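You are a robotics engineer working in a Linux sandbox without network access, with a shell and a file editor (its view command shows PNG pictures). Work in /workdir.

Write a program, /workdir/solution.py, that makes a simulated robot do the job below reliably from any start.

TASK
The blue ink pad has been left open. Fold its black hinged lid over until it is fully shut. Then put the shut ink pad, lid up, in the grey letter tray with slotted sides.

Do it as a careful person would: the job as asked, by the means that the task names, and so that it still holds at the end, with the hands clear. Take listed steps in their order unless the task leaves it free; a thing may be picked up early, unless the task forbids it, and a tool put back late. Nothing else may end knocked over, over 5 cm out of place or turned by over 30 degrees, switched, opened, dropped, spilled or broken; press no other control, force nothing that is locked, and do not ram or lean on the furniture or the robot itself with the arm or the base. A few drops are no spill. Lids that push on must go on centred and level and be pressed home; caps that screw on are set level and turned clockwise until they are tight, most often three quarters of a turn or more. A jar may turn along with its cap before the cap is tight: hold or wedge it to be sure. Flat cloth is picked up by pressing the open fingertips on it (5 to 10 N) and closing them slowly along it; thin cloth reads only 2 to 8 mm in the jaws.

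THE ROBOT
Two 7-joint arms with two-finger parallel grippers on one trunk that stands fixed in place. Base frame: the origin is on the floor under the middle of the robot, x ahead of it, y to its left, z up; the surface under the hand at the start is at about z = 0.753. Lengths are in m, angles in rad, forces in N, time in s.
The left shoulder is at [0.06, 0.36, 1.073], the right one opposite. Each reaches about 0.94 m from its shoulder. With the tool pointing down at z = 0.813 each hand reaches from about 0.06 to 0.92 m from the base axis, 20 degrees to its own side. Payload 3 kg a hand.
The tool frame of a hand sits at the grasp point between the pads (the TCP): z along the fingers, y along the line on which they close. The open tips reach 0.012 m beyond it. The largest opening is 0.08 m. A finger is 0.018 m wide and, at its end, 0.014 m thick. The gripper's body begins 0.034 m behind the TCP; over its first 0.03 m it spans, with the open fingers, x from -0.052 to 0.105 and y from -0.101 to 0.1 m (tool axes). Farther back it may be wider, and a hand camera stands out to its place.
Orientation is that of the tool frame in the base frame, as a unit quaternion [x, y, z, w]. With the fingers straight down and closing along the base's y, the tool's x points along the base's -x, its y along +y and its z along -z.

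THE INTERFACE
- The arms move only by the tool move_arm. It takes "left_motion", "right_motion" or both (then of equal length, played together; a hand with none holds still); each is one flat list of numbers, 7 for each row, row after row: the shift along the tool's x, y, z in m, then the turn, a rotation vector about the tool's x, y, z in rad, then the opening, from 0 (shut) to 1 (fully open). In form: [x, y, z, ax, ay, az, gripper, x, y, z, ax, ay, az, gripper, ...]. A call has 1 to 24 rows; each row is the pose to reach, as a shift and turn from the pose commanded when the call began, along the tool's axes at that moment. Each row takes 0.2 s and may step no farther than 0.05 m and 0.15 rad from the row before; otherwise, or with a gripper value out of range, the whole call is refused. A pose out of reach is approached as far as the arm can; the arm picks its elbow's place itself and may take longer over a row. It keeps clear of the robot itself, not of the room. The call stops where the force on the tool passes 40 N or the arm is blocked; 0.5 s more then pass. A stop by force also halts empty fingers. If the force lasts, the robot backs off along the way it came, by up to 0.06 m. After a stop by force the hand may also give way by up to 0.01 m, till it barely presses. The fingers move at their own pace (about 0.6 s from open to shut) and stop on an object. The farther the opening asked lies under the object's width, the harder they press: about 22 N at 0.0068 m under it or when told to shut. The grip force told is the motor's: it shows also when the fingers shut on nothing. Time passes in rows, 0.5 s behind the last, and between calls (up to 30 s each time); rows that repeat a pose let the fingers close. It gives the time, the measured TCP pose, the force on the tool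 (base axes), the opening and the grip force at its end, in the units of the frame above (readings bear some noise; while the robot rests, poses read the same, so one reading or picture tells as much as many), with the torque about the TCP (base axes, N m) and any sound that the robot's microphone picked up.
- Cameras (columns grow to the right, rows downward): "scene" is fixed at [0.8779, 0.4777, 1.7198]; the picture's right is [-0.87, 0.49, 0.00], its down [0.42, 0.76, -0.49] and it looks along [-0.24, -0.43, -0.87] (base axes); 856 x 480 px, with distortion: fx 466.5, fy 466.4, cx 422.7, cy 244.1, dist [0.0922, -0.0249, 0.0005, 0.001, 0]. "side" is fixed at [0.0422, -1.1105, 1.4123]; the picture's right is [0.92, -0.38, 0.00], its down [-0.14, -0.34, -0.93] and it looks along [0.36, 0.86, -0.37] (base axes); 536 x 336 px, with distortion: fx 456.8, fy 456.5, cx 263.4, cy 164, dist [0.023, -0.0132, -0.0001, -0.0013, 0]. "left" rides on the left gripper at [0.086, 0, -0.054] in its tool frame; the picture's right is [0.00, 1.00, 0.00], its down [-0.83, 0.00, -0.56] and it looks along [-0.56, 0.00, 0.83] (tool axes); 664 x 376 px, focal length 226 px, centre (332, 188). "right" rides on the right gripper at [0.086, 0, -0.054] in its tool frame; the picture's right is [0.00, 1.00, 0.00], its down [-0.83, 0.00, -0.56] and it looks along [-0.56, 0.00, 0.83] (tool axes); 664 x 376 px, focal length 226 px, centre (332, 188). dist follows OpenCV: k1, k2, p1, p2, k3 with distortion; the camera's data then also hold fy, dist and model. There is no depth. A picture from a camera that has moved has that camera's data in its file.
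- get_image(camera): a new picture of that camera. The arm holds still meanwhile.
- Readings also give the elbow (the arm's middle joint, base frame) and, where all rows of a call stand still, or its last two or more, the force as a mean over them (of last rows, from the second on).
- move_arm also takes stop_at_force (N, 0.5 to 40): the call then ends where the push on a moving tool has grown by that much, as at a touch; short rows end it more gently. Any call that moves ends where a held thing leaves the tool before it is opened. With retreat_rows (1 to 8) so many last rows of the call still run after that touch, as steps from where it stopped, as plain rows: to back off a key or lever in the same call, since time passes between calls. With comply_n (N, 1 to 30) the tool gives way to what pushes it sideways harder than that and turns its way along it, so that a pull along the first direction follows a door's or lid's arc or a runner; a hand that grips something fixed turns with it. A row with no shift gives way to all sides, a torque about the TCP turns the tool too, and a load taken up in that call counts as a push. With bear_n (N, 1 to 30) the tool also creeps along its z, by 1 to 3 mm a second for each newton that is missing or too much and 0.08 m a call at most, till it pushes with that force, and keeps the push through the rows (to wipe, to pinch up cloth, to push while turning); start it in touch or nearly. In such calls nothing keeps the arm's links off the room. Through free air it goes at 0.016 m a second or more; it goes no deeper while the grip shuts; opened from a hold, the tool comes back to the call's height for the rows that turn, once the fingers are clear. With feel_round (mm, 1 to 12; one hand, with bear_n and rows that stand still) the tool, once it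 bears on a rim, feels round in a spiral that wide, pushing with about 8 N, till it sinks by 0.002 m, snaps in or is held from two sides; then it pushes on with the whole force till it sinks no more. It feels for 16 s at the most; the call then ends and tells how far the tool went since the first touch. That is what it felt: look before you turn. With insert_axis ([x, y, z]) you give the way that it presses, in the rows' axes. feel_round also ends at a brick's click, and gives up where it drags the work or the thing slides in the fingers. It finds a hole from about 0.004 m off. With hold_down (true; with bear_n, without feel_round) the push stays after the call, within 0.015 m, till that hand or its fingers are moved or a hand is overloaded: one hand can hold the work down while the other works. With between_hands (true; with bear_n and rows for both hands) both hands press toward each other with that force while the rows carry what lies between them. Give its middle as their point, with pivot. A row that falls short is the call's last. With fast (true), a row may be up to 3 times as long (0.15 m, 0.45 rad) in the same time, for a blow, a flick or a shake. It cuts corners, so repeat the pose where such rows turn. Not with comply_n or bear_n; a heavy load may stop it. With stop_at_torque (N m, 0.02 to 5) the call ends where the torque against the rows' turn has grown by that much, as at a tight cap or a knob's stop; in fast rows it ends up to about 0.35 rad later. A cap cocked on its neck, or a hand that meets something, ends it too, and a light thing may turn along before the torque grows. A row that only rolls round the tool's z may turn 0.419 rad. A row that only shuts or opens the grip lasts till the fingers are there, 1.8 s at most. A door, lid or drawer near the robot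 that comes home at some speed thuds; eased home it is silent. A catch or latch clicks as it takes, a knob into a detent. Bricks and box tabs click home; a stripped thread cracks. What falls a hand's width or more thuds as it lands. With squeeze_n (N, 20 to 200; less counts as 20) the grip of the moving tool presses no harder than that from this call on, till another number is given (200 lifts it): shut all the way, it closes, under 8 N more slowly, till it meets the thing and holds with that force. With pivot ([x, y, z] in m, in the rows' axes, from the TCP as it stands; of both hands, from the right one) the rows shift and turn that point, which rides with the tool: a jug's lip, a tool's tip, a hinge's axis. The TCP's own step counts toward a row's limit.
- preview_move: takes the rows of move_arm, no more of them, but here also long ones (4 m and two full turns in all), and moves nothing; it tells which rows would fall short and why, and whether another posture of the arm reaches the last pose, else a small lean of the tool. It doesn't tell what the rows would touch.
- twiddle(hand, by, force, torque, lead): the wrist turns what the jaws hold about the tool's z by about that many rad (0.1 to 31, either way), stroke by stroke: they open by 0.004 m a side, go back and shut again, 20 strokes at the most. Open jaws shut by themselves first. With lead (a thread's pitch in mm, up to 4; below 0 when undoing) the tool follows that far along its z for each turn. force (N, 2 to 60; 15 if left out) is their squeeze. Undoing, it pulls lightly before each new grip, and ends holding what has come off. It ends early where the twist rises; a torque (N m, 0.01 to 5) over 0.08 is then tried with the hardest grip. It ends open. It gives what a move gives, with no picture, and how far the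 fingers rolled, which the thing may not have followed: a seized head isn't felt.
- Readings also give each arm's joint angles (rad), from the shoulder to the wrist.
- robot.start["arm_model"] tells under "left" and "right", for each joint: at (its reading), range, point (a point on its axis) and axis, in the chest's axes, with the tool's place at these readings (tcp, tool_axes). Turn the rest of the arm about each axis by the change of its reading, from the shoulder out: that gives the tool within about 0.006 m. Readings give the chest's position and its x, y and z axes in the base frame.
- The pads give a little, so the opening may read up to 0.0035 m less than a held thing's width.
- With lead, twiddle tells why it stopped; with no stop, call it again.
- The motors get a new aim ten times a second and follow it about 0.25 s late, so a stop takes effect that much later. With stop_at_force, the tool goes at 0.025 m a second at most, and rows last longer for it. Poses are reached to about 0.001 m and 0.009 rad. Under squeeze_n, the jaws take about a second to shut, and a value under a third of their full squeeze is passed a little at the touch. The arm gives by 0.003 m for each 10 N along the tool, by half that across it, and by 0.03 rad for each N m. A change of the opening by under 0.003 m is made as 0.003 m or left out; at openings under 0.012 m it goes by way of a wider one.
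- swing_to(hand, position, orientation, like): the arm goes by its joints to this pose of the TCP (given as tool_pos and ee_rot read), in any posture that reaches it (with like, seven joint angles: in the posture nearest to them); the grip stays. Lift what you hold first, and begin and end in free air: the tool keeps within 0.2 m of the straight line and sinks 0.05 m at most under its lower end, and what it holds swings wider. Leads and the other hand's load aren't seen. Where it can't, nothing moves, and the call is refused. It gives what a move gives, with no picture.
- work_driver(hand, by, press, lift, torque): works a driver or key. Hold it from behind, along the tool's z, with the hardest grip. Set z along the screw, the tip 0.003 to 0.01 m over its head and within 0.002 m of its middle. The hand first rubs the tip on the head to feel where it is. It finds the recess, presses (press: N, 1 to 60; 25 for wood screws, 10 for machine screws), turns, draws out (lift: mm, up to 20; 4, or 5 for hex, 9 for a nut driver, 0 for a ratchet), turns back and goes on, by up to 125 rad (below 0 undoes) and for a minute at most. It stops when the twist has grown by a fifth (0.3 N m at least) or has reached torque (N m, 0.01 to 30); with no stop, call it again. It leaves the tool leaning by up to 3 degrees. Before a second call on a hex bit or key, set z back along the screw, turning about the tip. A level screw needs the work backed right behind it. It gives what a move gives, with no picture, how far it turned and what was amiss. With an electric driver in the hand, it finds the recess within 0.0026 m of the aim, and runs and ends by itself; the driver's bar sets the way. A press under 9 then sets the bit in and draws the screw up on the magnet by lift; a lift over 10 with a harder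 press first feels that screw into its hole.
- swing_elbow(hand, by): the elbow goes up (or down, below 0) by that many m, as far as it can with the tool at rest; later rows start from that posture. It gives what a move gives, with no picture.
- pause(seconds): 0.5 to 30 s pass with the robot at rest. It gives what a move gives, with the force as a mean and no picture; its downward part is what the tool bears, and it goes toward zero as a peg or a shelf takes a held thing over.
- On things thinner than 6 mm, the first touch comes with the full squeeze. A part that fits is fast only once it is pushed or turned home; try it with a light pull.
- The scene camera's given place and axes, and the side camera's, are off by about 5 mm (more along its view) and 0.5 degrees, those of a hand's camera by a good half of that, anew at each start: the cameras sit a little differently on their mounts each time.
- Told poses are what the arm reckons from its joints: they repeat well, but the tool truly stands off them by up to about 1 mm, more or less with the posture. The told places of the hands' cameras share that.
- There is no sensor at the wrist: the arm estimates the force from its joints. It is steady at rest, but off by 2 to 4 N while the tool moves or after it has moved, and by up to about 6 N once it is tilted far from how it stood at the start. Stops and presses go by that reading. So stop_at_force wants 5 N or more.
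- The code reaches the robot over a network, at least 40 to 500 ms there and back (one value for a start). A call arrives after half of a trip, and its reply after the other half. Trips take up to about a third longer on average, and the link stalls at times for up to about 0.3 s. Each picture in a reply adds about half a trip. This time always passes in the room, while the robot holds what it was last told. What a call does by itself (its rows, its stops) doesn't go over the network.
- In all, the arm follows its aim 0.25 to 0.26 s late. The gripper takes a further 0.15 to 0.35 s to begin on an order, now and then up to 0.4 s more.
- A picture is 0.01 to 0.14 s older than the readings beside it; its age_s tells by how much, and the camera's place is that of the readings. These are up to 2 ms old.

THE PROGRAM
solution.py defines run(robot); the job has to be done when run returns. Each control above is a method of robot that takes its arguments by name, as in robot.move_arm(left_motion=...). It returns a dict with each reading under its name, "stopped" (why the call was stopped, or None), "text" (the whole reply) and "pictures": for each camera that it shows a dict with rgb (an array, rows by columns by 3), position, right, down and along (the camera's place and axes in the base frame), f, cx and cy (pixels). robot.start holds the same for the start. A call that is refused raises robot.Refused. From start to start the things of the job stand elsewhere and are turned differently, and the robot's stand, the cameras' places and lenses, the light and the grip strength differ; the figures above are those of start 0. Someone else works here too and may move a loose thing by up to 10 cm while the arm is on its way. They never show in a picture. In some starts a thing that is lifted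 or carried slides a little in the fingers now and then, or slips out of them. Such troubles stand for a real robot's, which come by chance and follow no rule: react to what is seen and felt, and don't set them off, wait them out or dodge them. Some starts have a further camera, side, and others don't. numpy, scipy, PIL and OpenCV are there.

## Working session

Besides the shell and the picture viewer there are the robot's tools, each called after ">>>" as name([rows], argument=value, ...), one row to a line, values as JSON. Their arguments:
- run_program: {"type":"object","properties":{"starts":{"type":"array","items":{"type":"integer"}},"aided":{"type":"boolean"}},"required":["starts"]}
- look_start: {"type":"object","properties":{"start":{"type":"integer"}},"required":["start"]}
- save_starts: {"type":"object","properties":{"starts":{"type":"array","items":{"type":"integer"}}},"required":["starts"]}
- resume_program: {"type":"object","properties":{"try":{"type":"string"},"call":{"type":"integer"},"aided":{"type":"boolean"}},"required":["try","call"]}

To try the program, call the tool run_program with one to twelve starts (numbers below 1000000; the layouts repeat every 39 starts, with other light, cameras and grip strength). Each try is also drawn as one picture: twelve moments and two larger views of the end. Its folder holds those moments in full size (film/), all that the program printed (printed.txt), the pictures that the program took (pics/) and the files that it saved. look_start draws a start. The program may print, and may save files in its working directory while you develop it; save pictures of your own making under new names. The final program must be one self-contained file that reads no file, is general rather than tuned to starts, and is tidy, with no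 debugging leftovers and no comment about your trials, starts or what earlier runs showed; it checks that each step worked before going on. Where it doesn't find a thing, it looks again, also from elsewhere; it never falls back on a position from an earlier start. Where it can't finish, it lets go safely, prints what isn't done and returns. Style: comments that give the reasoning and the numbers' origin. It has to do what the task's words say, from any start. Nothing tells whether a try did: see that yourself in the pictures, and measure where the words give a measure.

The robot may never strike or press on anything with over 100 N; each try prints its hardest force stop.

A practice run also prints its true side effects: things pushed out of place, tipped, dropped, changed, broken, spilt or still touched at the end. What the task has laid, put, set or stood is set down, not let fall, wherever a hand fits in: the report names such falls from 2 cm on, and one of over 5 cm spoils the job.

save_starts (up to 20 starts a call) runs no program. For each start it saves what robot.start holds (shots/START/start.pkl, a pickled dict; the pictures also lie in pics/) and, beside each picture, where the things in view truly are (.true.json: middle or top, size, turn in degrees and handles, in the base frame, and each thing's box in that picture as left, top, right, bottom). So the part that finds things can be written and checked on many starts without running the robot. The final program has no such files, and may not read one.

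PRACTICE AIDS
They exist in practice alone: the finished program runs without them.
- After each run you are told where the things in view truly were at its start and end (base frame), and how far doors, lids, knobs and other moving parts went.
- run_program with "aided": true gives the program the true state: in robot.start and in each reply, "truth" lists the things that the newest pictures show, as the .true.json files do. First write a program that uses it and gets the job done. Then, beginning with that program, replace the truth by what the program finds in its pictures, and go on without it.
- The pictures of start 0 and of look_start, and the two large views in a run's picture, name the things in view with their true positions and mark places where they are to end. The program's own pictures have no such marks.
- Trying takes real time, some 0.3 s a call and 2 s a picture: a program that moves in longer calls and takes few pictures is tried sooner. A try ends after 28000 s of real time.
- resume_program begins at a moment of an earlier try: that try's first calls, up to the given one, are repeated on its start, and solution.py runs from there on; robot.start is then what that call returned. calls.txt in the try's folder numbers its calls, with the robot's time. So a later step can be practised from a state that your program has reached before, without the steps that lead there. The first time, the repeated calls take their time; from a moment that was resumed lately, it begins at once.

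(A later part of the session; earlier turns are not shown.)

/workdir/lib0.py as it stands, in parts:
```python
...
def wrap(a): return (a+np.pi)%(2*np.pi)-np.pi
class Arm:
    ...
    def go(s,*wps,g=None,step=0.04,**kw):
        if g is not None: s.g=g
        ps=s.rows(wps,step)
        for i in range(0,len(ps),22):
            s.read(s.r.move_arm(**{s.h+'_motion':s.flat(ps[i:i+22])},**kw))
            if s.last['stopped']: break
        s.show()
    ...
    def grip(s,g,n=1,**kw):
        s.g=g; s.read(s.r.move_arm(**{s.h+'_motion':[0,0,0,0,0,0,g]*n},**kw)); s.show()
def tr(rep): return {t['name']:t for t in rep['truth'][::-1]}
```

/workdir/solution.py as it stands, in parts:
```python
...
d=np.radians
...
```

>>> run_program(starts=[0,3,6,11,16,23], aided=true)

```text
start 0: the program ran to its end; ended at 82 s after 39 calls; force stops 0; side effects: none; picture: runs/006_start0/film.png
truly, at the start (base frame, m): ink pad lid middle [0.553, -0.078, 0.79], turned to 125.2 degrees (shut 0.0, open 178.0); ink pad middle [0.492, -0.057, 0.76], turned -109.0 degrees; letter tray top [0.892, 0.074, 0.757], turned -179.0 degrees; pen middle [0.562, -0.291, 0.758], turned -107.0 degrees; pencil middle [0.601, -0.302, 0.757], turned -98.0 degrees; paper scrap middle [0.524, -0.39, 0.756], turned 178.0 degrees; rubber stamp middle [0.572, 0.069, 0.792], turned -102.0 degrees; eraser middle [0.665, -0.359, 0.759], turned -162.0 degrees; white tub middle [0.645, -0.519, 0.803], turned -178.0 degrees; loose order slip middle [0.7, 0.17, 0.754], its own corners [[0.664, 0.223, 0.753], [0.663, 0.118, 0.753], [0.737, 0.117, 0.753], [0.738, 0.222, 0.753]], 100% lying open; loose job slip middle [0.583, -0.062, 0.754], its own corners [[0.55, -0.007, 0.753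], [0.543, -0.112, 0.753], [0.617, -0.117, 0.753], [0.624, -0.012, 0.753]], 100% lying open; paper scrap middle [0.744, -0.397, 0.755], turned -142.0 degrees; marker pen middle [0.825, -0.339, 0.762], turned -167.0 degrees; slip pad middle [0.689, -0.035, 0.757], turned -87.0 degrees; punch lever middle [0.881, -0.181, 0.808], turned to -0.0 degrees (shut 0.0, open 17.0)
truly, at the end (base frame, m): ink pad lid middle [0.889, 0.104, 0.774], turned to -0.0 degrees (shut 0.0, open 178.0); ink pad middle [0.889, 0.104, 0.764], turned -179.0 degrees; letter tray top [0.892, 0.074, 0.757], turned -179.0 degrees; letter tray middle [0.892, 0.074, 0.786], turned -179.0 degrees; loose order slip middle [0.7, 0.17, 0.754], its own corners [[0.664, 0.223, 0.753], [0.663, 0.118, 0.753], [0.737, 0.117, 0.753], [0.738, 0.222, 0.753]], 100% lying open; slip pad middle [0.689, -0.035, 0.757], turned -87.0 degrees; rubber stamp middle [0.572, 0.069, 0.792], turned -102.0 degrees; punch lever middle [0.881, -0.181, 0.808], turned to -0.0 degrees (shut 0.0, open 17.0); loose job slip middle [0.583, -0.062, 0.754], its own corners [[0.55, -0.007, 0.753], [0.543, -0.112, 0.753], [0.617, -0.117, 0.753], [0.624, -0.012, 0.753]], 100% lying open; hole punch middle [0.882, -0.181, 0.773], turned -90.0 degrees
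truly, parts that move: ink pad lid turns from 0 (shut) to 178 (open) degrees: 125.2 at the start, -0 to 125.2 on the way, -0 at the end; punch lever turns from 0 (shut) to 17 (open) degrees: -0 at the start, -0 to -0 on the way, -0 at the end
 33.2] F [ 0.8 -1.8 -0.9] T [0.11, -0.12, 0.11] 0.08 0.0 [0.632, 0.63, 0.316, 1.747, -0.695, 1.251, -0.604] []
  LOOK shut2 [0.489, -0.056, 0.76] -109.0 0 -0.0 [0.892, 0.074, 0.757]
51.7 left [ 0.49   -0.0556  0.7956] [70.8 33.1] F [ 1.1 -2.1 -2.8] T [0.16, -0.03, 0.07] 0.08 0.0 [0.651, 0.752, 0.283, 1.719, -0.747, 1.166, -0.541] []
  LOOK shut3 [0.489, -0.056, 0.76] -109.0 0 -0.0 [0.892, 0.074, 0.757]
56.3 left [ 0.4891 -0.056   0.7704] [71.5 33. ] F [-0.5 -3.   0.2] T [0.06, -0.15, 0.04] 0.08 0.1 [0.66, 0.805, 0.269, 1.698, -0.759, 1.143, -0.518] []
57.7 left [ 0.4891 -0.0559  0.7706] [71.5 33. ] F [-0.7 -2.3  0.2] T [-0.01, -0.08, 0.01] 0.0719 22.0 [0.658, 0.805, 0.271, 1.7, -0.757, 1.141, -0.518] []
60.0 left [ 0.4886 -0.0554  0.8878] [71.1 32.8] F [ 1.2 -2.3 -2. ] T [0.09, 0.08, 0.1] 0.0719 21.9 [0.627, 0.581, 0.323, 1.749, -0.67, 1.283, -0.628] []
  LOOK held [0.488, -0.055, 0.877] -109.0 0 0.0 [0.892, 0.074, 0.757]
64.7 left [0.8912 0.1014 0.8952] [ 0.8 32.9] F [ 0.3 -2.5 -1.5] T [0.06, 0.04, 0.08] 0.0718 21.8 [0.086, 1.126, 0.408, 0.986, -0.853, 0.627, -2.367] []
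  LOOK carried [0.891, 0.102, 0.884] -179.0 0 0.0 [0.892, 0.074, 0.757]
  LOOK carried [0.89, 0.101, 0.884] -179.0 0 0.0 [0.892, 0.074, 0.757]
70.4 left [0.8892 0.104  0.7884] [ 0.8 33.4] F [ 1.  -2.1  1.3] T [0.1, 0.22, 0.14] 0.0718 22.3 [0.134, 1.342, 0.337, 0.843, -0.88, 0.524, -2.33] []
74.0 left [0.8892 0.1048 0.7765] [ 0.8 33.4] F [ 0.2 -4.2 -2.1] T [0.41, -0.05, 0.18] 0.0718 22.0 [0.141, 1.377, 0.333, 0.806, -0.876, 0.52, -2.337] ["stopped in row 14 (left hand): the force on the tool changed by as much as was asked; the commanded pose now lies on the row's line, as far along as the tool got"]
75.5 left [0.889  0.104  0.7768] [ 0.8 33. ] F [ 1.6 -2.7 -0.6] T [0.22, 0.04, 0.11] 0.08 0.1 [0.143, 1.379, 0.337, 0.799, -0.873, 0.529, -2.342] []
77.2 left [0.8896 0.1041 0.8073] [ 0.8 33. ] F [ 2.3 -1.4  2.6] T [0.07, 0.36, 0.0] 0.08 0.0 [0.126, 1.292, 0.342, 0.885, -0.873, 0.539, -2.334] []
79.1 left [0.8891 0.1039 0.9238] [ 1.3 33.1] F [ 1.4 -2.7 -1.4] T [0.2, -0.08, 0.21] 0.08 0.2 [0.084, 1.058, 0.396, 1.031, -0.822, 0.642, -2.367] []
  LOOK placed [0.889, 0.104, 0.764] -179.0 0 -0.0 [0.892, 0.074, 0.757]
81.0 left [0.7901 0.1027 0.9938] [ 0.9 33.2] F [ 1.1 -2.4  0.1] T [0.14, 0.1, 0.14] 0.08 0.2 [-0.009, 0.616, 0.422, 1.609, -0.852, 0.532, -2.192] []
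  LOOK end [0.889, 0.104, 0.764] -179.0 0 -0.0 [0.892, 0.074, 0.757]
  LOOK end [0.889, 0.104, 0.764] -179.0 0 -0.0 [0.892, 0.074, 0.757]

start 3: the program ran to its end; ended at 75 s after 45 calls; force stops 0; side effects: none; picture: runs/006_start3/film.png
truly, at the start (base frame, m): ink pad lid middle [0.409, -0.165, 0.779], turned to 125.2 degrees (shut 0.0, open 178.0); ink pad middle [0.387, -0.106, 0.75], turned -160.0 degrees; letter tray top [0.934, 0.121, 0.747], turned 176.0 degrees; paper scrap middle [0.528, -0.311, 0.746], turned 174.0 degrees; rubber stamp middle [0.615, 0.142, 0.782], turned -107.0 degrees; pen middle [0.574, -0.216, 0.748], turned -112.0 degrees; pencil middle [0.612, -0.23, 0.747], turned -103.0 degrees; white tub middle [0.638, -0.449, 0.793], turned 177.0 degrees; loose job slip middle [0.615, 0.011, 0.744], its own corners [[0.586, 0.069, 0.743], [0.57, -0.035, 0.743], [0.644, -0.046, 0.743], [0.659, 0.058, 0.743]], 100% lying open; eraser middle [0.671, -0.292, 0.749], turned -167.0 degrees; slip pad middle [0.723, 0.029, 0.747], turned -92.0 degrees; loose order slip middle [0.751, 0.232, 0.744], its own corners [[0.719, 0.288, 0.743], [0.709, 0.184, 0.743], [0.783, 0.176, 0.743], [0.793, 0.281, 0.743]], 100% lying open; paper scrap middle [0.746, -0.336, 0.745], turned -147.0 degrees; hand brush middle [0.657, -0.591, 0.761], turned 173.0 degrees; paper scrap middle [0.474, -0.622, 0.745], turned 172.0 degrees
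truly, at the end (base frame, m): ink pad lid middle [0.913, 0.177, 0.764], turned to -0.0 degrees (shut 0.0, open 178.0); ink pad middle [0.913, 0.177, 0.754], turned -4.0 degrees; letter tray top [0.934, 0.121, 0.747], turned 176.0 degrees; loose order slip middle [0.751, 0.232, 0.744], its own corners [[0.719, 0.288, 0.743], [0.709, 0.184, 0.743], [0.783, 0.176, 0.743], [0.793, 0.281, 0.743]], 100% lying open; letter tray middle [0.934, 0.121, 0.776], turned 176.0 degrees; rubber stamp middle [0.615, 0.142, 0.782], turned -107.0 degrees; slip pad middle [0.723, 0.029, 0.747], turned -92.0 degrees; loose job slip middle [0.615, 0.011, 0.744], its own corners [[0.586, 0.069, 0.743], [0.57, -0.035, 0.743], [0.644, -0.046, 0.743], [0.659, 0.058, 0.743]], 100% lying open; punch lever middle [0.901, -0.133, 0.798], turned to -0.0 degrees (shut 0.0, open 17.0); hole punch middle [0.902, -0.133, 0.763], turned -95.0 degrees; paper scrap middle [0.474, -0.622, 0.745], turned 172.0 degrees; paper scrap middle [0.448, -0.665, 0.745], turned 153.0 degrees; paper scrap middle [0.473, -0.661, 0.746], turned -177.0 degrees; box lid middle [0.849, 0.608, 0.823], turned -97.0 degrees
truly, parts that move: ink pad lid turns from 0 (shut) to 178 (open) degrees: 125.2 at the start, -0 to 125.4 on the way, -0 at the end; punch lever turns from 0 (shut) to 17 (open) degrees: -0 at the start, -0 to -0 on the way, -0 at the end
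  32.8] F [-1.2  0.   1.1] T [-0.09, -0.05, 0.11] 0.0798 0.2 [0.494, 0.569, 0.246, 1.857, 0.283, 1.166, 0.613] []
  LOOK shut2 [0.433, -0.051, 0.75] -177.0 0 -0.0 [0.934, 0.121, 0.747]
44.9 left [ 0.4327 -0.051   0.7846] [183.2  33. ] F [-1.8 -0.7  1.2] T [-0.23, -0.08, 0.0] 0.0798 0.1 [0.504, 0.705, 0.237, 1.836, 0.278, 1.054, 0.579] []
  LOOK shut3 [0.433, -0.051, 0.75] -177.0 0 -0.0 [0.934, 0.121, 0.747]
49.0 left [ 0.4329 -0.0509  0.7603] [183.1  33. ] F [-1.4 -0.5  1.4] T [0.0, -0.05, -0.1] 0.0798 0.0 [0.511, 0.759, 0.23, 1.817, 0.269, 1.025, 0.576] []
50.5 left [ 0.4329 -0.0509  0.7604] [183.1  33. ] F [-1.5 -0.3  2.2] T [0.04, 0.01, -0.13] 0.0718 38.7 [0.511, 0.759, 0.23, 1.817, 0.269, 1.025, 0.576] []
52.6 left [ 0.4328 -0.0511  0.8784] [183.1  33. ] F [-0.2 -0.1 -0.3] T [-0.34, 0.01, -0.11] 0.0718 39.0 [0.483, 0.524, 0.255, 1.859, 0.286, 1.21, 0.623] []
  LOOK held [0.433, -0.051, 0.868] -177.0 0 0.0 [0.934, 0.121, 0.747]
59.1 left [0.9137 0.1777 0.8843] [-4.1 33.2] F [-1.2 -1.   0.2] T [0.24, 0.13, 0.06] 0.0718 39.0 [-0.059, 1.162, 0.475, 0.991, -0.829, 0.555, -2.59] []
  LOOK carried [0.914, 0.178, 0.873] -4.0 0 0.0 [0.934, 0.121, 0.747]
  LOOK carried [0.914, 0.178, 0.873] -4.0 0 0.0 [0.934, 0.121, 0.747]
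64.3 left [0.9139 0.1776 0.779 ] [-4.1 32.7] F [ 0.3 -1.8  0.9] T [0.34, 0.3, 0.03] 0.0718 39.0 [0.007, 1.419, 0.435, 0.764, -0.819, 0.501, -2.625] []
68.7 left [0.9142 0.1774 0.7648] [-4.  33.1] F [0.5 0.4 1.6] T [0.19, 0.15, 0.11] 0.0718 39.1 [0.024, 1.471, 0.428, 0.703, -0.812, 0.496, -2.635] ["stopped in row 19 (left hand): the force on the tool changed by as much as was asked; the commanded pose now lies on the row's line, as far along as the tool got"]
70.0 left [0.9134 0.1776 0.7649] [-4. 33.] F [0.1 0.1 1.2] T [0.18, 0.29, 0.06] 0.0801 0.0 [0.021, 1.463, 0.426, 0.721, -0.815, 0.489, -2.628] []
71.4 left [0.9139 0.1773 0.7946] [-4. 33.] F [-0.9 -1.4  0.4] T [0.14, -0.11, 0.21] 0.0801 0.0 [-0.003, 1.365, 0.424, 0.827, -0.824, 0.492, -2.599] []
73.3 left [0.9136 0.1772 0.9139] [-4. 33.] F [ 0.2 -0.7  1.5] T [0.26, 0.31, 0.17] 0.0801 0.1 [-0.063, 1.108, 0.478, 1.014, -0.787, 0.585, -2.611] []
  LOOK placed [0.913, 0.177, 0.754] -4.0 0 -0.0 [0.934, 0.121, 0.747]
74.8 left [0.8148 0.1847 0.9844] [-4.1 33.1] F [ 0.6 -1.3  0.4] T [0.2, 0.24, 0.07] 0.0801 0.1 [-0.211, 0.649, 0.503, 1.635, -0.82, 0.44, -2.428] []
  LOOK end [0.913, 0.177, 0.754] -4.0 0 -0.0 [0.934, 0.121, 0.747]
  LOOK end [0.913, 0.177, 0.754] -4.0 0 -0.0 [0.934, 0.121, 0.747]

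start 6: the program ran to its end; ended at 153 s after 76 calls; force stops 0; side effects: none; picture: runs/006_start6/film.png
truly, at the start (base frame, m): ink pad lid middle [0.669, -0.182, 0.782], turned to 125.2 degrees (shut 0.0, open 178.0); ink pad middle [0.718, -0.222, 0.753], turned 51.0 degrees; letter tray top [0.935, 0.321, 0.75], turned -139.0 degrees; rubber stamp middle [0.692, 0.112, 0.785], turned -62.0 degrees; loose order slip middle [0.726, 0.272, 0.746], its own corners [[0.664, 0.289, 0.746], [0.73, 0.208, 0.746], [0.788, 0.254, 0.746], [0.722, 0.336, 0.746]], 100% lying open; slip pad middle [0.849, 0.108, 0.75], turned -47.0 degrees; loose job slip middle [0.785, 0.019, 0.747], its own corners [[0.724, 0.04, 0.746], [0.786, -0.045, 0.746], [0.845, -0.001, 0.746], [0.783, 0.083, 0.746]], 100% lying open; letter tray middle [0.935, 0.321, 0.778], turned -139.0 degrees; box lid middle [0.531, 0.609, 0.826], turned -52.0 degrees
truly, at the end (base frame, m): ink pad lid middle [0.662, -0.163, 0.762], turned to -0.0 degrees (shut 0.0, open 178.0); ink pad middle [0.662, -0.163, 0.753], turned 147.0 degrees; letter tray top [0.935, 0.321, 0.75], turned -139.0 degrees; rubber stamp middle [0.692, 0.112, 0.785], turned -62.0 degrees; loose job slip middle [0.785, 0.019, 0.747], its own corners [[0.724, 0.04, 0.746], [0.786, -0.045, 0.746], [0.845, -0.001, 0.746], [0.783, 0.083, 0.746]], 100% lying open; pen middle [0.915, -0.171, 0.751], turned -67.0 degrees; slip pad middle [0.849, 0.108, 0.75], turned -47.0 degrees; pencil middle [0.952, -0.154, 0.75], turned -58.0 degrees
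truly, parts that move: ink pad lid turns from 0 (shut) to 178 (open) degrees: 125.2 at the start, -0 to 125.2 on the way, -0 at the end
[0.13, -0.39, 0.29] 0.08 0.1 [0.452, 1.07, 0.279, 1.386, -0.867, 0.192, -2.51] []
  LOOK shut3 [0.659, -0.169, 0.753] 140.0 0 -0.0 [0.935, 0.321, 0.75]
128.3 left [ 0.6593 -0.1687  0.7638] [-40.2  33.3] F [-1.8  0.8  1.5] T [0.24, -0.16, 0.02] 0.08 0.1 [0.463, 1.126, 0.26, 1.347, -0.876, 0.159, -2.498] []
130.2 left [ 0.6596 -0.1685  0.7641] [-39.7  33.3] F [-1.9  0.2  1.2] T [0.21, -0.33, 0.04] 0.0716 38.6 [0.466, 1.124, 0.255, 1.347, -0.876, 0.159, -2.489] []
132.9 left [ 0.6586 -0.1692  0.8806] [-40.3  33.2] F [-3.2  1.4  0.2] T [0.13, -0.26, 0.18] 0.0496 0.0 [0.367, 0.888, 0.396, 1.497, -0.82, 0.293, -2.576] ['heard: thud', 'stopped in row 8 (left hand): the held thing left the tool; the commanded pose is now the measured one']
  LOOK held [0.662, -0.163, 0.753] 146.0 0 -0.0 [0.935, 0.321, 0.75]
135.2 left [ 0.6586 -0.169   0.8804] [-40.3  33.2] F [-3.3 -0.2  1.5] T [0.3, -0.1, 0.19] 0.08 0.1 [0.367, 0.888, 0.396, 1.497, -0.82, 0.293, -2.576] []
136.9 left [ 0.6622 -0.1632  0.8568] [-33.9  32.9] F [-0.2  0.6  1.1] T [0.15, 0.09, 0.06] 0.08 0.1 [0.438, 0.909, 0.297, 1.475, -0.859, 0.284, -2.407] []
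  LOOK shut2 [0.662, -0.163, 0.753] 146.0 0 -0.0 [0.935, 0.321, 0.75]
139.2 left [ 0.6626 -0.1631  0.7877] [-34.   33.2] F [-2.9  0.5  1.3] T [0.23, -0.15, 0.32] 0.08 0.1 [0.496, 1.051, 0.213, 1.388, -0.913, 0.202, -2.334] []
  LOOK shut3 [0.662, -0.163, 0.753] 146.0 0 -0.0 [0.935, 0.321, 0.75]
143.9 left [ 0.6612 -0.163   0.7629] [-34.   33.2] F [-1.8  2.   0.3] T [0.04, -0.09, 0.11] 0.08 0.0 [0.515, 1.105, 0.187, 1.349, -0.925, 0.18, -2.311] []
145.9 left [ 0.6614 -0.1631  0.7631] [-34.   32.9] F [-1.2  0.5  1.1] T [0.04, -0.15, 0.0] 0.0718 38.3 [0.511, 1.105, 0.195, 1.347, -0.92, 0.19, -2.321] []
147.6 left [ 0.6609 -0.1631  0.8389] [-33.9  33. ] F [-2.1  0.9 -0.7] T [-0.08, 0.0, 0.08] 0.03 0.1 [0.45, 0.942, 0.279, 1.461, -0.888, 0.262, -2.375] ['stopped in row 6 (left hand): the held thing left the tool; the commanded pose is now the measured one']
  LOOK held [0.662, -0.163, 0.753] 147.0 0 -0.0 [0.935, 0.321, 0.75]
149.8 left [ 0.6608 -0.1632  0.8389] [-33.9  33. ] F [-2.3  0.6 -0.7] T [0.01, -0.08, 0.02] 0.08 0.1 [0.45, 0.942, 0.279, 1.461, -0.888, 0.262, -2.375] []
151.8 left [ 0.5838 -0.1024  0.9824] [-41.4  33. ] F [-2.7  0.1  1.4] T [0.14, -0.18, 0.01] 0.08 0.1 [0.124, 0.461, 0.583, 1.976, -0.744, 0.253, -2.602] []
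  LOOK end [0.662, -0.163, 0.753] 147.0 0 -0.0 [0.935, 0.321, 0.75]
  LOOK end [0.662, -0.163, 0.753] 147.0 0 -0.0 [0.935, 0.321, 0.75]

start 11: the program ran to its end; ended at 117 s after 74 calls; force stops 0; side effects: none; picture: runs/006_start11/film.png
truly, at the start (base frame, m): ink pad lid middle [0.233, -0.16, 0.793], turned to 125.2 degrees (shut 0.0, open 178.0); ink pad middle [0.297, -0.163, 0.764], turned 88.0 degrees; letter tray top [0.854, 0.079, 0.761], turned -174.0 degrees; rubber stamp middle [0.535, 0.047, 0.796], turned -97.0 degrees; paper scrap middle [0.524, -0.414, 0.76], turned -177.0 degrees; slip pad middle [0.66, -0.046, 0.761], turned -82.0 degrees; pen middle [0.554, -0.312, 0.762], turned -102.0 degrees; loose order slip middle [0.654, 0.159, 0.757], its own corners [[0.614, 0.209, 0.757], [0.621, 0.104, 0.757], [0.695, 0.109, 0.757], [0.687, 0.214, 0.757]], 100% lying open; loose job slip middle [0.557, -0.082, 0.758], its own corners [[0.519, -0.03, 0.757], [0.521, -0.135, 0.757], [0.595, -0.133, 0.757], [0.593, -0.029, 0.757]], 100% lying open; pencil middle [0.594, -0.32, 0.761], turned -93.0 degrees; letter tray middle [0.854, 0.079, 0.789], turned -174.0 degrees; eraser middle [0.662, -0.371, 0.763], turned -157.0 degrees; punch lever middle [0.863, -0.176, 0.812], turned to -0.0 degrees (shut 0.0, open 17.0); white tub middle [0.656, -0.532, 0.807], turned -173.0 degrees; punch pins middle [0.873, -0.175, 0.79], slid to -0.0 (shut 0.0, open 0.009); hole punch middle [0.864, -0.176, 0.777], turned -85.0 degrees
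truly, at the end (base frame, m): ink pad lid middle [0.849, 0.108, 0.777], turned to -0.0 degrees (shut 0.0, open 178.0); ink pad middle [0.849, 0.108, 0.768], turned 6.0 degrees; letter tray top [0.854, 0.079, 0.761], turned -174.0 degrees; letter tray middle [0.854, 0.079, 0.79], turned -174.0 degrees; loose order slip middle [0.654, 0.159, 0.757], its own corners [[0.614, 0.209, 0.757], [0.621, 0.104, 0.757], [0.695, 0.109, 0.757], [0.687, 0.214, 0.757]], 100% lying open; slip pad middle [0.66, -0.046, 0.761], turned -82.0 degrees; rubber stamp middle [0.535, 0.047, 0.796], turned -97.0 degrees; punch lever middle [0.863, -0.176, 0.812], turned to -0.0 degrees (shut 0.0, open 17.0); loose job slip middle [0.557, -0.082, 0.758], its own corners [[0.519, -0.03, 0.757], [0.521, -0.135, 0.757], [0.595, -0.133, 0.757], [0.593, -0.029, 0.757]], 100% lying open; hole punch middle [0.864, -0.176, 0.777], turned -85.0 degrees
truly, parts that move: ink pad lid turns from 0 (shut) to 178 (open) degrees: 125.2 at the start, -0 to 125.2 on the way, -0 at the end; punch lever turns from 0 (shut) to 17 (open) degrees: -0 at the start, -0 to -0 on the way, -0 at the end; punch pins slides from 0 (shut) to 9 (open) mm: -0 at the start, -0 to -0 on the way, -0 at the end
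] [70.1 33.2] F [ 0.9 -0.4  1.7] T [-0.1, 0.07, -0.06] 0.08 0.0 [0.841, 0.695, 0.492, 1.663, -0.634, 1.429, -0.325] []
  LOOK shut2 [0.303, -0.169, 0.764] 70.0 0 -0.0 [0.854, 0.079, 0.761]
86.3 left [ 0.3028 -0.1689  0.7993] [70.1 32.7] F [ 0.1 -1.1  1. ] T [0.0, 0.08, 0.17] 0.08 0.2 [0.862, 0.813, 0.456, 1.646, -0.675, 1.337, -0.288] []
  LOOK shut3 [0.303, -0.169, 0.764] 70.0 0 -0.0 [0.854, 0.079, 0.761]
90.5 left [ 0.3036 -0.1695  0.7742] [69.7 33.2] F [-1.1 -0.3  0.8] T [0.04, 0.1, -0.08] 0.08 0.0 [0.88, 0.864, 0.435, 1.627, -0.7, 1.311, -0.271] []
91.7 left [ 0.3036 -0.1695  0.7743] [69.7 33.2] F [-1.  -0.2  0.6] T [0.08, 0.09, -0.09] 0.0717 44.5 [0.88, 0.864, 0.435, 1.627, -0.7, 1.311, -0.271] []
93.8 left [ 0.3029 -0.1679  0.8917] [70.3 33.1] F [-0.4  0.6 -0.9] T [0.11, -0.08, -0.13] 0.0717 44.2 [0.84, 0.648, 0.494, 1.667, -0.604, 1.457, -0.347] []
  LOOK held [0.303, -0.168, 0.881] 70.0 0 0.0 [0.854, 0.079, 0.761]
100.3 left [0.8493 0.1086 0.8988] [ 6.2 32.7] F [-1.4 -0.2 -0.6] T [0.01, -0.08, 0.02] 0.0717 44.0 [0.063, 0.941, 0.367, 1.279, -0.949, 0.579, -2.112] []
  LOOK carried [0.849, 0.109, 0.888] 6.0 1 0.0 [0.854, 0.079, 0.761]
  LOOK carried [0.849, 0.109, 0.888] 6.0 1 0.0 [0.854, 0.079, 0.761]
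105.4 left [0.8481 0.1088 0.7923] [ 6.1 33.2] F [-0.9  0.1  1.1] T [-0.04, 0.06, 0.0] 0.0717 44.1 [0.103, 1.145, 0.302, 1.171, -1.066, 0.478, -1.998] []
109.8 left [0.8492 0.1081 0.7784] [ 5.6 33.2] F [-1.5 -0.8  2.3] T [0.19, -0.08, 0.03] 0.0717 43.7 [0.11, 1.182, 0.295, 1.14, -1.07, 0.464, -2.002] ["stopped in row 19 (left hand): the force on the tool changed by as much as was asked; the commanded pose now lies on the row's line, as far along as the tool got"]
111.2 left [0.8492 0.1081 0.7785] [ 5.6 33.2] F [-1.4 -1.   1.9] T [0.21, -0.03, 0.04] 0.08 0.1 [0.11, 1.182, 0.295, 1.14, -1.068, 0.464, -2.004] []
112.5 left [0.8487 0.1086 0.8076] [ 6.1 32.7] F [-1.1 -0.7 -0.1] T [0.02, -0.05, 0.13] 0.08 0.1 [0.096, 1.115, 0.318, 1.189, -1.044, 0.499, -2.023] []
114.8 left [0.8486 0.1092 0.9285] [ 6.1 32.7] F [-0.9  0.2  0.4] T [-0.03, -0.05, 0.06] 0.08 0.1 [0.03, 0.897, 0.414, 1.297, -0.937, 0.611, -2.136] []
  LOOK placed [0.849, 0.108, 0.768] 6.0 0 -0.0 [0.854, 0.079, 0.761]
116.4 left [0.7489 0.0978 0.9971] [ 6.  33.4] F [-0.7  0.   1. ] T [0.08, -0.08, -0.13] 0.08 0.1 [-0.019, 0.513, 0.452, 1.749, -0.941, 0.562, -1.986] []
  LOOK end [0.849, 0.108, 0.768] 6.0 0 -0.0 [0.854, 0.079, 0.761]
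  LOOK end [0.849, 0.108, 0.768] 6.0 0 -0.0 [0.854, 0.079, 0.761]

start 16: the program ran to its end; ended at 91 s after 46 calls; force stops 0; side effects: none; picture: runs/006_start16/film.png
truly, at the start (base frame, m): ink pad lid middle [0.425, -0.403, 0.79], turned to 125.2 degrees (shut 0.0, open 178.0); ink pad middle [0.414, -0.34, 0.76], turned -170.0 degrees; letter tray top [0.901, -0.068, 0.757], turned 176.0 degrees; rubber stamp middle [0.581, -0.046, 0.792], turned -107.0 degrees; loose job slip middle [0.581, -0.176, 0.754], its own corners [[0.552, -0.119, 0.754], [0.536, -0.223, 0.754], [0.609, -0.234, 0.754], [0.625, -0.13, 0.754]], 100% lying open; paper scrap middle [0.492, -0.498, 0.756], turned 173.0 degrees; slip pad middle [0.689, -0.159, 0.757], turned -92.0 degrees; pen middle [0.539, -0.403, 0.758], turned -112.0 degrees; pencil middle [0.577, -0.418, 0.757], turned -103.0 degrees; loose order slip middle [0.718, 0.044, 0.754], its own corners [[0.686, 0.1, 0.754], [0.676, -0.005, 0.754], [0.749, -0.012, 0.754], [0.76, 0.092, 0.754]], 100% lying open; eraser middle [0.635, -0.48, 0.759], turned -167.0 degrees; white tub middle [0.602, -0.637, 0.803], turned 177.0 degrees; paper scrap middle [0.711, -0.524, 0.755], turned -147.0 degrees
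truly, at the end (base frame, m): ink pad lid middle [0.892, -0.102, 0.774], turned to -0.0 degrees (shut 0.0, open 178.0); ink pad middle [0.892, -0.102, 0.764], turned -4.0 degrees; letter tray top [0.901, -0.068, 0.757], turned 176.0 degrees; letter tray middle [0.901, -0.068, 0.786], turned 176.0 degrees; slip pad middle [0.689, -0.159, 0.757], turned -92.0 degrees; loose order slip middle [0.718, 0.044, 0.754], its own corners [[0.686, 0.1, 0.754], [0.676, -0.005, 0.754], [0.749, -0.012, 0.754], [0.76, 0.092, 0.754]], 100% lying open; punch lever middle [0.866, -0.322, 0.809], turned to -0.0 degrees (shut 0.0, open 17.0); rubber stamp middle [0.581, -0.046, 0.792], turned -107.0 degrees; punch pins middle [0.877, -0.323, 0.787], slid to -0.0 (shut 0.0, open 0.009); loose job slip middle [0.581, -0.176, 0.754], its own corners [[0.552, -0.119, 0.754], [0.536, -0.223, 0.754], [0.609, -0.234, 0.754], [0.625, -0.13, 0.754]], 100% lying open; hole punch middle [0.868, -0.322, 0.773], turned -95.0 degrees; glue stick middle [0.958, -0.433, 0.802], turned 173.0 degrees; marker pen middle [0.797, -0.474, 0.762], turned -172.0 degrees
truly, parts that move: ink pad lid turns from 0 (shut) to 178 (open) degrees: 125.2 at the start, -0 to 125.2 on the way, -0 at the end; punch lever turns from 0 (shut) to 17 (open) degrees: -0 at the start, -0 to -0 on the way, -0 at the end; punch pins slides from 0 (shut) to 9 (open) mm: -0 at the start, -0 to -0 on the way, -0 at the end
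08, 0.14, 0.201, 2.475, -0.122, 1.098, -0.065] []
  LOOK shut2 [0.412, -0.33, 0.76] -164.0 0 -0.0 [0.901, -0.068, 0.757]
56.7 right [ 0.4121 -0.3305  0.795 ] [196.3  33.3] F [0.9 1.  1.3] T [-0.12, -0.06, 0.11] 0.0796 0.1 [-0.066, 0.33, 0.176, 2.456, -0.188, 0.944, -0.01] []
  LOOK shut3 [0.412, -0.33, 0.76] -164.0 0 -0.0 [0.901, -0.068, 0.757]
61.6 right [ 0.4118 -0.3302  0.7697] [195.6  33. ] F [ 0.2 -0.4 -0.5] T [0.01, 0.1, 0.01] 0.0796 0.1 [-0.065, 0.4, 0.166, 2.442, -0.197, 0.885, 0.003] []
63.0 right [ 0.4117 -0.3302  0.7697] [195.7  32.9] F [ 0.1 -0.3 -0.8] T [0.0, 0.11, 0.02] 0.0718 28.8 [-0.065, 0.4, 0.166, 2.443, -0.197, 0.885, 0.003] []
65.4 right [ 0.4119 -0.3305  0.8882] [196.2  32.8] F [ 0.1 -0.2 -0.8] T [0.02, 0.01, 0.02] 0.0718 28.9 [-0.075, 0.079, 0.199, 2.471, -0.105, 1.164, -0.086] []
  LOOK held [0.413, -0.33, 0.879] -163.0 0 0.0 [0.901, -0.068, 0.757]
71.1 right [ 0.8927 -0.102   0.8927] [356.   32.9] F [ 0.   0.2 -0.7] T [0.09, -0.07, 0.05] 0.0718 29.5 [0.065, 1.161, 0.482, 0.944, -0.963, 0.689, -2.281] []
  LOOK carried [0.892, -0.102, 0.882] -4.0 0 0.0 [0.901, -0.068, 0.757]
  LOOK carried [0.892, -0.102, 0.882] -4.0 0 0.0 [0.901, -0.068, 0.757]
77.2 right [ 0.8925 -0.1027  0.7887] [355.9  32.9] F [-0.1  0.6 -1.2] T [0.08, -0.01, 0.17] 0.0718 28.8 [0.127, 1.393, 0.417, 0.756, -0.97, 0.611, -2.276] []
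81.6 right [ 0.8935 -0.103   0.7746] [355.9  33.1] F [ 1.2 -0.4  0.1] T [0.22, 0.15, 0.19] 0.0718 29.1 [0.141, 1.447, 0.414, 0.691, -0.96, 0.606, -2.292] ["stopped in row 18 (right hand): the force on the tool changed by as much as was asked; the commanded pose now lies on the row's line, as far along as the tool got"]
83.2 right [ 0.8935 -0.103   0.7745] [356.  33.] F [ 1.3  0.  -0.3] T [0.19, 0.21, 0.2] 0.0801 0.1 [0.141, 1.447, 0.415, 0.691, -0.96, 0.607, -2.293] []
85.0 right [ 0.8923 -0.1027  0.8047] [355.8  33.1] F [ 1.4  0.3 -1. ] T [0.17, 0.12, 0.02] 0.0801 0.0 [0.117, 1.34, 0.414, 0.813, -0.969, 0.606, -2.26] []
87.3 right [ 0.8935 -0.1028  0.924 ] [356.4  32.9] F [ 0.6  0.3 -0.6] T [0.01, 0.01, 0.08] 0.0801 0.0 [0.065, 1.103, 0.471, 0.965, -0.906, 0.707, -2.318] []
  LOOK placed [0.892, -0.102, 0.764] -4.0 0 -0.0 [0.901, -0.068, 0.757]
89.6 right [ 0.792  -0.0951  0.9933] [355.9  32.9] F [ 0.8  0.  -0.6] T [0.22, 0.08, 0.11] 0.0801 0.2 [-0.037, 0.653, 0.494, 1.562, -0.932, 0.613, -2.098] []
  LOOK end [0.892, -0.102, 0.764] -4.0 0 -0.0 [0.901, -0.068, 0.757]
  LOOK end [0.892, -0.102, 0.764] -4.0 0 -0.0 [0.901, -0.068, 0.757]

start 23: the program ran to its end; ended at 80 s after 37 calls; force stops 0; side effects: none; picture: runs/006_start23/film.png
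truly, at the start (base frame, m): ink pad lid middle [0.466, -0.088, 0.78], turned to 125.2 degrees (shut 0.0, open 178.0); ink pad middle [0.407, -0.112, 0.751], turned -68.0 degrees; letter tray top [0.849, 0.139, 0.748], turned -2.0 degrees; rubber stamp middle [0.541, 0.069, 0.783], turned -101.0 degrees; loose order slip middle [0.669, 0.17, 0.744], its own corners [[0.632, 0.223, 0.744], [0.631, 0.118, 0.744], [0.705, 0.118, 0.744], [0.706, 0.223, 0.744]], 100% lying open; pen middle [0.532, -0.291, 0.749], turned -106.0 degrees; pencil middle [0.572, -0.302, 0.747], turned -97.0 degrees; paper scrap middle [0.495, -0.391, 0.747], turned 179.0 degrees; eraser middle [0.636, -0.359, 0.749], turned -161.0 degrees; loose job slip middle [0.553, -0.062, 0.744], its own corners [[0.519, -0.007, 0.744], [0.513, -0.112, 0.744], [0.587, -0.116, 0.744], [0.593, -0.012, 0.744]], 100% lying open; slip pad middle [0.659, -0.034, 0.748], turned -86.0 degrees; white tub middle [0.617, -0.519, 0.794], turned -177.0 degrees; paper scrap middle [0.715, -0.396, 0.745], turned -141.0 degrees; letter tray middle [0.849, 0.139, 0.776], turned -2.0 degrees
truly, at the end (base frame, m): ink pad lid middle [0.849, 0.169, 0.764], turned to -0.0 degrees (shut 0.0, open 178.0); ink pad middle [0.849, 0.169, 0.755], turned 178.0 degrees; letter tray top [0.849, 0.139, 0.748], turned -2.0 degrees; letter tray middle [0.849, 0.139, 0.776], turned -2.0 degrees; loose order slip middle [0.669, 0.17, 0.744], its own corners [[0.632, 0.223, 0.744], [0.631, 0.118, 0.744], [0.705, 0.118, 0.744], [0.706, 0.223, 0.744]], 100% lying open; rubber stamp middle [0.541, 0.069, 0.783], turned -101.0 degrees; slip pad middle [0.659, -0.034, 0.748], turned -86.0 degrees; loose job slip middle [0.553, -0.062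, 0.744], its own corners [[0.519, -0.007, 0.744], [0.513, -0.112, 0.744], [0.587, -0.116, 0.744], [0.593, -0.012, 0.744]], 100% lying open; box lid middle [0.733, 0.554, 0.824], turned -91.0 degrees; punch lever middle [0.851, -0.18, 0.799], turned to -0.0 degrees (shut 0.0, open 17.0); punch pins middle [0.861, -0.18, 0.777], slid to -0.0 (shut 0.0, open 0.009); hole punch middle [0.852, -0.18, 0.764], turned -89.0 degrees
truly, parts that move: ink pad lid turns from 0 (shut) to 178 (open) degrees: 125.2 at the start, -0 to 125.2 on the way, -0 at the end; punch lever turns from 0 (shut) to 17 (open) degrees: -0 at the start, -0 to -0 on the way, -0 at the end; punch pins slides from 0 (shut) to 9 (open) mm: -0 at the start, -0 to -0 on the way, -0 at the end
] F [ 0.2  1.3 -0.1] T [-0.11, 0.01, -0.08] 0.08 0.1 [0.75, 0.75, 0.295, 1.525, -0.295, 1.477, -0.047] []
  LOOK shut2 [0.404, -0.114, 0.751] -68.0 0 -0.0 [0.849, 0.139, 0.748]
45.1 left [ 0.4034 -0.1137  0.7866] [112.1  33. ] F [0.8 1.5 0.8] T [-0.12, -0.01, 0.13] 0.08 0.1 [0.759, 0.871, 0.276, 1.503, -0.312, 1.384, -0.031] []
  LOOK shut3 [0.404, -0.114, 0.751] -68.0 0 -0.0 [0.849, 0.139, 0.748]
50.0 left [ 0.4043 -0.1141  0.761 ] [112.   32.9] F [1.5 1.1 0.6] T [-0.07, 0.09, 0.06] 0.08 0.0 [0.766, 0.922, 0.267, 1.482, -0.323, 1.353, -0.028] []
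52.0 left [ 0.4041 -0.1142  0.761 ] [112.1  32.9] F [1.6 1.7 0.2] T [-0.13, 0.08, 0.08] 0.0716 38.1 [0.766, 0.922, 0.267, 1.484, -0.323, 1.353, -0.028] []
54.5 left [ 0.404  -0.1136  0.8793] [112.1  33.3] F [ 1.2  0.3 -1.5] T [0.09, 0.1, 0.02] 0.0716 38.1 [0.745, 0.716, 0.3, 1.513, -0.279, 1.527, -0.056] []
  LOOK held [0.404, -0.114, 0.869] -68.0 0 0.0 [0.849, 0.139, 0.748]
60.2 left [0.8495 0.1663 0.8862] [-2.4 33.1] F [-1.   0.4 -0.5] T [-0.03, -0.05, -0.02] 0.0716 38.1 [-0.07, 0.913, 0.38, 1.405, -0.909, 0.4, -2.33] []
  LOOK carried [0.85, 0.166, 0.876] 177.0 0 -0.0 [0.849, 0.139, 0.748]
  LOOK carried [0.849, 0.166, 0.876] 178.0 0 0.0 [0.849, 0.139, 0.748]
66.6 left [0.8478 0.1696 0.7789] [-1.7 32.9] F [-0.1  0.6  0.7] T [-0.22, 0.19, 0.04] 0.0716 37.7 [0.014, 1.114, 0.255, 1.285, -0.991, 0.295, -2.218] []
71.2 left [0.8489 0.1694 0.765 ] [-2.3 33. ] F [-1.  -0.2  0.8] T [-0.05, -0.02, 0.11] 0.0716 38.1 [0.019, 1.15, 0.248, 1.253, -0.995, 0.283, -2.224] ["stopped in row 19 (left hand): the force on the tool changed by as much as was asked; the commanded pose now lies on the row's line, as far along as the tool got"]
72.6 left [0.849  0.1694 0.765 ] [-2.3 33. ] F [-0.8  0.   0.7] T [-0.02, 0.02, 0.11] 0.08 0.1 [0.017, 1.15, 0.248, 1.253, -0.995, 0.283, -2.224] []
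74.3 left [0.8484 0.1692 0.7948] [-2.  33.2] F [-0.9  1.2 -0.8] T [-0.17, -0.07, -0.07] 0.08 0.1 [0.002, 1.08, 0.269, 1.309, -0.983, 0.298, -2.229] []
76.5 left [0.8475 0.1684 0.9148] [-2.  33.2] F [ 0.1  2.  -0.7] T [-0.18, 0.04, -0.04] 0.08 0.1 [-0.084, 0.853, 0.398, 1.436, -0.881, 0.429, -2.347] []
  LOOK placed [0.849, 0.169, 0.755] 178.0 0 -0.0 [0.849, 0.139, 0.748]
78.8 left [0.7488 0.1731 0.9863] [-1.9 32.9] F [ 0.   0.  -0.6] T [0.06, 0.1, 0.05] 0.08 0.0 [-0.183, 0.461, 0.457, 1.888, -0.857, 0.368, -2.26] []
  LOOK end [0.849, 0.169, 0.755] 178.0 0 -0.0 [0.849, 0.139, 0.748]
  LOOK end [0.849, 0.169, 0.755] 178.0 0 -0.0 [0.849, 0.139, 0.748]
```

```bash
cd /workdir; for s in 0 3 6 11 16 23; do echo == $s; python3 - <<E
import re
prev=None
for l in open('runs/006_start$s/printed.txt'):
    l=l.strip()
    if l.startswith('LOOK'):
        k=l.split(' ',2)[2].rsplit('[',1)[0]
        if k!=prev and (($s==6) or 'open' in l or 'shut' in l): print(l.split()[1],k)
        prev=k
    elif ('heard' in l or 'stopped' in l or 'short' in l):
        print('   ',l[:40],re.search(r'F \[.*?\]',l).group(0),l.rsplit('] [',1)[1][:75])
E
done
```

```text
== 0
open1 [0.492, -0.057, 0.76] -109.0 0 125.2 
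    29.6 right [ 0.4776 -0.0518  0.7855] [16 F [-1.5  0.2  1.4] 'heard: click', "stopped in row 8 (right hand): the force on the tool chang
shut1 [0.489, -0.056, 0.76] -109.0 0 -0.0 
    74.0 left [0.8892 0.1048 0.7765] [ 0.8 3 F [ 0.2 -4.2 -2.1] "stopped in row 14 (left hand): the force on the tool changed by as much as
== 3
open1 [0.387, -0.106, 0.75] -160.0 0 125.2 
open3 [0.423, -0.072, 0.75] -173.0 0 125.3 
open2 [0.433, -0.063, 0.75] -177.0 0 125.4 
    29.9 left [ 0.4323 -0.048   0.7739] [93. F [-1.2 -1.5  1.9] 'heard: click', "stopped in row 9 (left hand): the force on the tool change
shut1 [0.433, -0.051, 0.75] -177.0 0 -0.0 
    68.7 left [0.9142 0.1774 0.7648] [-4.  3 F [0.5 0.4 1.6] "stopped in row 19 (left hand): the force on the tool changed by as much as
== 6
open1 [0.718, -0.222, 0.753] 51.0 0 125.2 
    26.8 right [ 0.7302 -0.232   0.7761] [ 3 F [ 1.7  0.7 -0.2] 'heard: click', "stopped in row 11 (right hand): the force on the tool chan
shut1 [0.722, -0.225, 0.753] 51.0 0 -0.0 
    53.8 right [ 0.7225 -0.2251  0.8336] [23 F [ 0.1 -0.5 -0.9] 'stopped in row 5 (right hand): the held thing left the tool; the commanded
held [0.718, -0.222, 0.753] 51.0 0 -0.0 
held [0.718, -0.222, 0.87] 52.0 0 0.0 
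carried [0.66, -0.169, 0.867] 138.0 0 0.0 
    83.4 right [ 0.6583 -0.169   0.7693] [31 F [0.3 0.6 0. ] "stopped in row 13 (right hand): the force on the tool changed by as much a
placed [0.66, -0.169, 0.753] 138.0 0 -0.0 
    117.1 left [ 0.6599 -0.1686  0.8744] [-4 F [-1.2  1.3  0.2] 'stopped in row 8 (left hand): the held thing left the tool; the commanded 
held [0.659, -0.169, 0.753] 140.0 0 -0.0 
    132.9 left [ 0.6586 -0.1692  0.8806] [-4 F [-3.2  1.4  0.2] 'heard: thud', 'stopped in row 8 (left hand): the held thing left the tool;
held [0.662, -0.163, 0.753] 146.0 0 -0.0 
    147.6 left [ 0.6609 -0.1631  0.8389] [-3 F [-2.1  0.9 -0.7] 'stopped in row 6 (left hand): the held thing left the tool; the commanded 
held [0.662, -0.163, 0.753] 147.0 0 -0.0 
== 11
open1 [0.297, -0.163, 0.764] 88.0 0 125.2 
    23.4 left [ 0.3128 -0.1636  0.7876] [-1. F [0.6 0.4 0.8] 'heard: click', "stopped in row 10 (left hand): the force on the tool chang
shut1 [0.305, -0.163, 0.764] 88.0 0 -0.0 
    45.6 left [ 0.3052 -0.1632  0.8915] [87. F [ 0.5  0.2 -0.2] 'heard: thud', 'stopped in row 8 (left hand): the held thing left the tool;
    57.1 left [ 0.3036 -0.1668  0.8348] [77. F [-1.4  0.1  1.7] 'stopped in row 5 (left hand): the held thing left the tool; the commanded 
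    69.4 left [ 0.3045 -0.1681  0.8753] [73. F [ 0.6  0.  -0.7] 'stopped in row 7 (left hand): the held thing left the tool; the commanded 
    81.7 left [ 0.3047 -0.1687  0.8716] [72. F [-0.3 -1.  -0.5] 'stopped in row 7 (left hand): the held thing left the tool; the commanded 
    109.8 left [0.8492 0.1081 0.7784] [ 5.6  F [-1.5 -0.8  2.3] "stopped in row 19 (left hand): the force on the tool changed by as much as
== 16
open1 [0.414, -0.34, 0.76] -170.0 0 125.2 
    24.4 right [ 0.4111 -0.3254  0.786 ] [28 F [ 0.4 -0.5  0.3] 'heard: click', "stopped in row 8 (right hand): the force on the tool chang
shut1 [0.413, -0.331, 0.76] -170.0 0 -0.0 
    50.6 right [ 0.4125 -0.3316  0.8644] [18 F [0.6 1.1 0.5] 'stopped in row 7 (right hand): the held thing left the tool; the commanded
    81.6 right [ 0.8935 -0.103   0.7746] [35 F [ 1.2 -0.4  0.1] "stopped in row 18 (right hand): the force on the tool changed by as much a
== 23
open1 [0.407, -0.112, 0.751] -68.0 0 125.2 
    27.0 left [ 0.3925 -0.118   0.7742] [22. F [-0.7  0.2  0.2] 'heard: click', "stopped in row 13 (left hand): the force on the tool chang
shut1 [0.404, -0.114, 0.751] -68.0 0 -0.0 
    71.2 left [0.8489 0.1694 0.765 ] [-2.3 3 F [-1.  -0.2  0.8] "stopped in row 19 (left hand): the force on the tool changed by as much as
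```

```bash
cd /workdir; grep -n "" runs/006_start11/calls.txt | sed -n 17,26p | tr '\n' ';'; grep -n "" runs/006_start23/calls.txt | sed -n 17,26p| tr '\n' ';'; cat lib0.py > solution.py; cat >> solution.py <<'E'
import sys,contextlib
def run(robot):
    with open('out.txt','w') as f, contextlib.redirect_stdout(f): job(robot)
def job(robot):
    a=Arm(robot,'left'); d=np.radians; Arm.show=lambda s:None
    def pad():
        P=tr(a.last)['ink pad']; return np.array(P['centre']),d(P['yaw']),P['tilt']
    robot.get_image(camera='left'); a.grip(1)
    z0=pad()[0][2]-0.007
    for tilt,sq,step in [(33,200,0.015),(33,200,0.004),(33,20,0.004),(0,200,0.015),(0,200,0.004),(0,20,0.015),(15,200,0.015),(33,200,0.015),(33,20,0.015),(33,200,0.015),(0,200,0.015),(33,200,0.015)]:
        c,yaw,_=pad(); c[2]=z0; yaw=a.yaw+wrap(2*(yaw-a.yaw))/2; G=d(tilt); h=0.012*np.cos(G)+0.009*np.sin(G)+0.002
        a.go((c+0.045*Z,yaw,G),g=1); a.go((c+0.04*Z,yaw,G),(c+h*Z,yaw,G),step=0.003,stop_at_force=6)
        a.grip(0,squeeze_n=sq); s=f"tilt {tilt} sq {sq} step {step} F {a.last['left_grip_force']} :"
        for dz in ([0.12] if step>0.01 else np.arange(0.012,0.121,0.012)):
            a.go((c+(h+dz)*Z,yaw,G),step=step); q=pad(); s+=f" {1000*(a.p[2]-q[0][2]-h+0.007):.0f}/{q[2]}"
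            if a.last['stopped']: s+=' LOST '+a.last['stopped'][:18]; break
        else:
            for k in range(4):
                a.go((c+(h+0.12)*Z+[0.1*(1-k%2),0,0],yaw,G),step=0.02); q=pad(); s+=f" | {1000*(a.p[2]-q[0][2]-h+0.007):.0f}/{q[2]}"
            if a.last['left_opening']>0.06: a.go((c+(h-0.002)*Z,yaw,G),step=0.005,stop_at_force=6)
        a.grip(1); a.go((a.p+0.03*Z,yaw,G)); print(a.last['time'],s)
E
```

```text
17:17 32.2 s get_image;18:18 36.1 s move_arm;19:19 36.2 s get_image;20:20 37.8 s move_arm;21:21 37.8 s get_image;22:22 41.8 s move_arm;23:23 43.3 s move_arm;24:24 45.6 s move_arm;25:25 45.7 s get_image;26:26 47.1 s move_arm;17:17 38.3 s get_image;18:18 42.7 s move_arm;19:19 43.1 s get_image;20:20 45.1 s move_arm;21:21 45.4 s get_image;22:22 50.0 s move_arm;23:23 52.0 s move_arm;24:24 54.5 s move_arm;25:25 54.8 s get_image;26:26 60.2 s move_arm;
```

>>> resume_program(try="runs/006_start11", call=19, aided=true)

```text
start 11: the program ran to its end; ended at 215 s after 111 calls; force stops 0; side effects: ink pad was dropped, not set down; ink pad was let fall 8 cm into its place; picture: runs/007_start11/film.png
truly, at the start (base frame, m): ink pad lid middle [0.233, -0.16, 0.793], turned to 125.2 degrees (shut 0.0, open 178.0); ink pad middle [0.297, -0.163, 0.764], turned 88.0 degrees; letter tray top [0.854, 0.079, 0.761], turned -174.0 degrees; rubber stamp middle [0.535, 0.047, 0.796], turned -97.0 degrees; paper scrap middle [0.524, -0.414, 0.76], turned -177.0 degrees; slip pad middle [0.66, -0.046, 0.761], turned -82.0 degrees; pen middle [0.554, -0.312, 0.762], turned -102.0 degrees; loose order slip middle [0.654, 0.159, 0.757], its own corners [[0.614, 0.209, 0.757], [0.621, 0.104, 0.757], [0.695, 0.109, 0.757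], [0.687, 0.214, 0.757]], 100% lying open; loose job slip middle [0.557, -0.082, 0.758], its own corners [[0.519, -0.03, 0.757], [0.521, -0.135, 0.757], [0.595, -0.133, 0.757], [0.593, -0.029, 0.757]], 100% lying open; pencil middle [0.594, -0.32, 0.761], turned -93.0 degrees; letter tray middle [0.854, 0.079, 0.789], turned -174.0 degrees; eraser middle [0.662, -0.371, 0.763], turned -157.0 degrees; punch lever middle [0.863, -0.176, 0.812], turned to -0.0 degrees (shut 0.0, open 17.0); white tub middle [0.656, -0.532, 0.807], turned -173.0 degrees; punch pins middle [0.873, -0.175, 0.79], slid to -0.0 (shut 0.0, open 0.009); hole punch middle [0.864, -0.176, 0.777], turned -85.0 degrees
truly, at the end (base frame, m): ink pad lid middle [0.319, -0.162, 0.773], turned to -0.0 degrees (shut 0.0, open 178.0); ink pad middle [0.319, -0.162, 0.764], turned 78.0 degrees; letter tray top [0.854, 0.079, 0.761], turned -174.0 degrees; loose job slip middle [0.557, -0.082, 0.758], its own corners [[0.519, -0.03, 0.757], [0.521, -0.135, 0.757], [0.595, -0.133, 0.757], [0.593, -0.029, 0.757]], 100% lying open; pen middle [0.554, -0.312, 0.762], turned -102.0 degrees; rubber stamp middle [0.535, 0.047, 0.796], turned -97.0 degrees; pencil middle [0.594, -0.32, 0.761], turned -93.0 degrees; paper scrap middle [0.524, -0.414, 0.76], turned -177.0 degrees; slip pad middle [0.66, -0.046, 0.761], turned -82.0 degrees; eraser middle [0.662, -0.371, 0.763], turned -157.0 degrees
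truly, parts that move: ink pad lid turns from 0 (shut) to 178 (open) degrees: 125.2 at the start, -0 to 125.2 on the way, -0 at the end; punch lever turns from 0 (shut) to 17 (open) degrees: -0 at the start, -0 to -0 on the way, -0 at the end; punch pins slides from 0 (shut) to 9 (open) mm: -0 at the start, -0 to -0 on the way, -0 at the end
```

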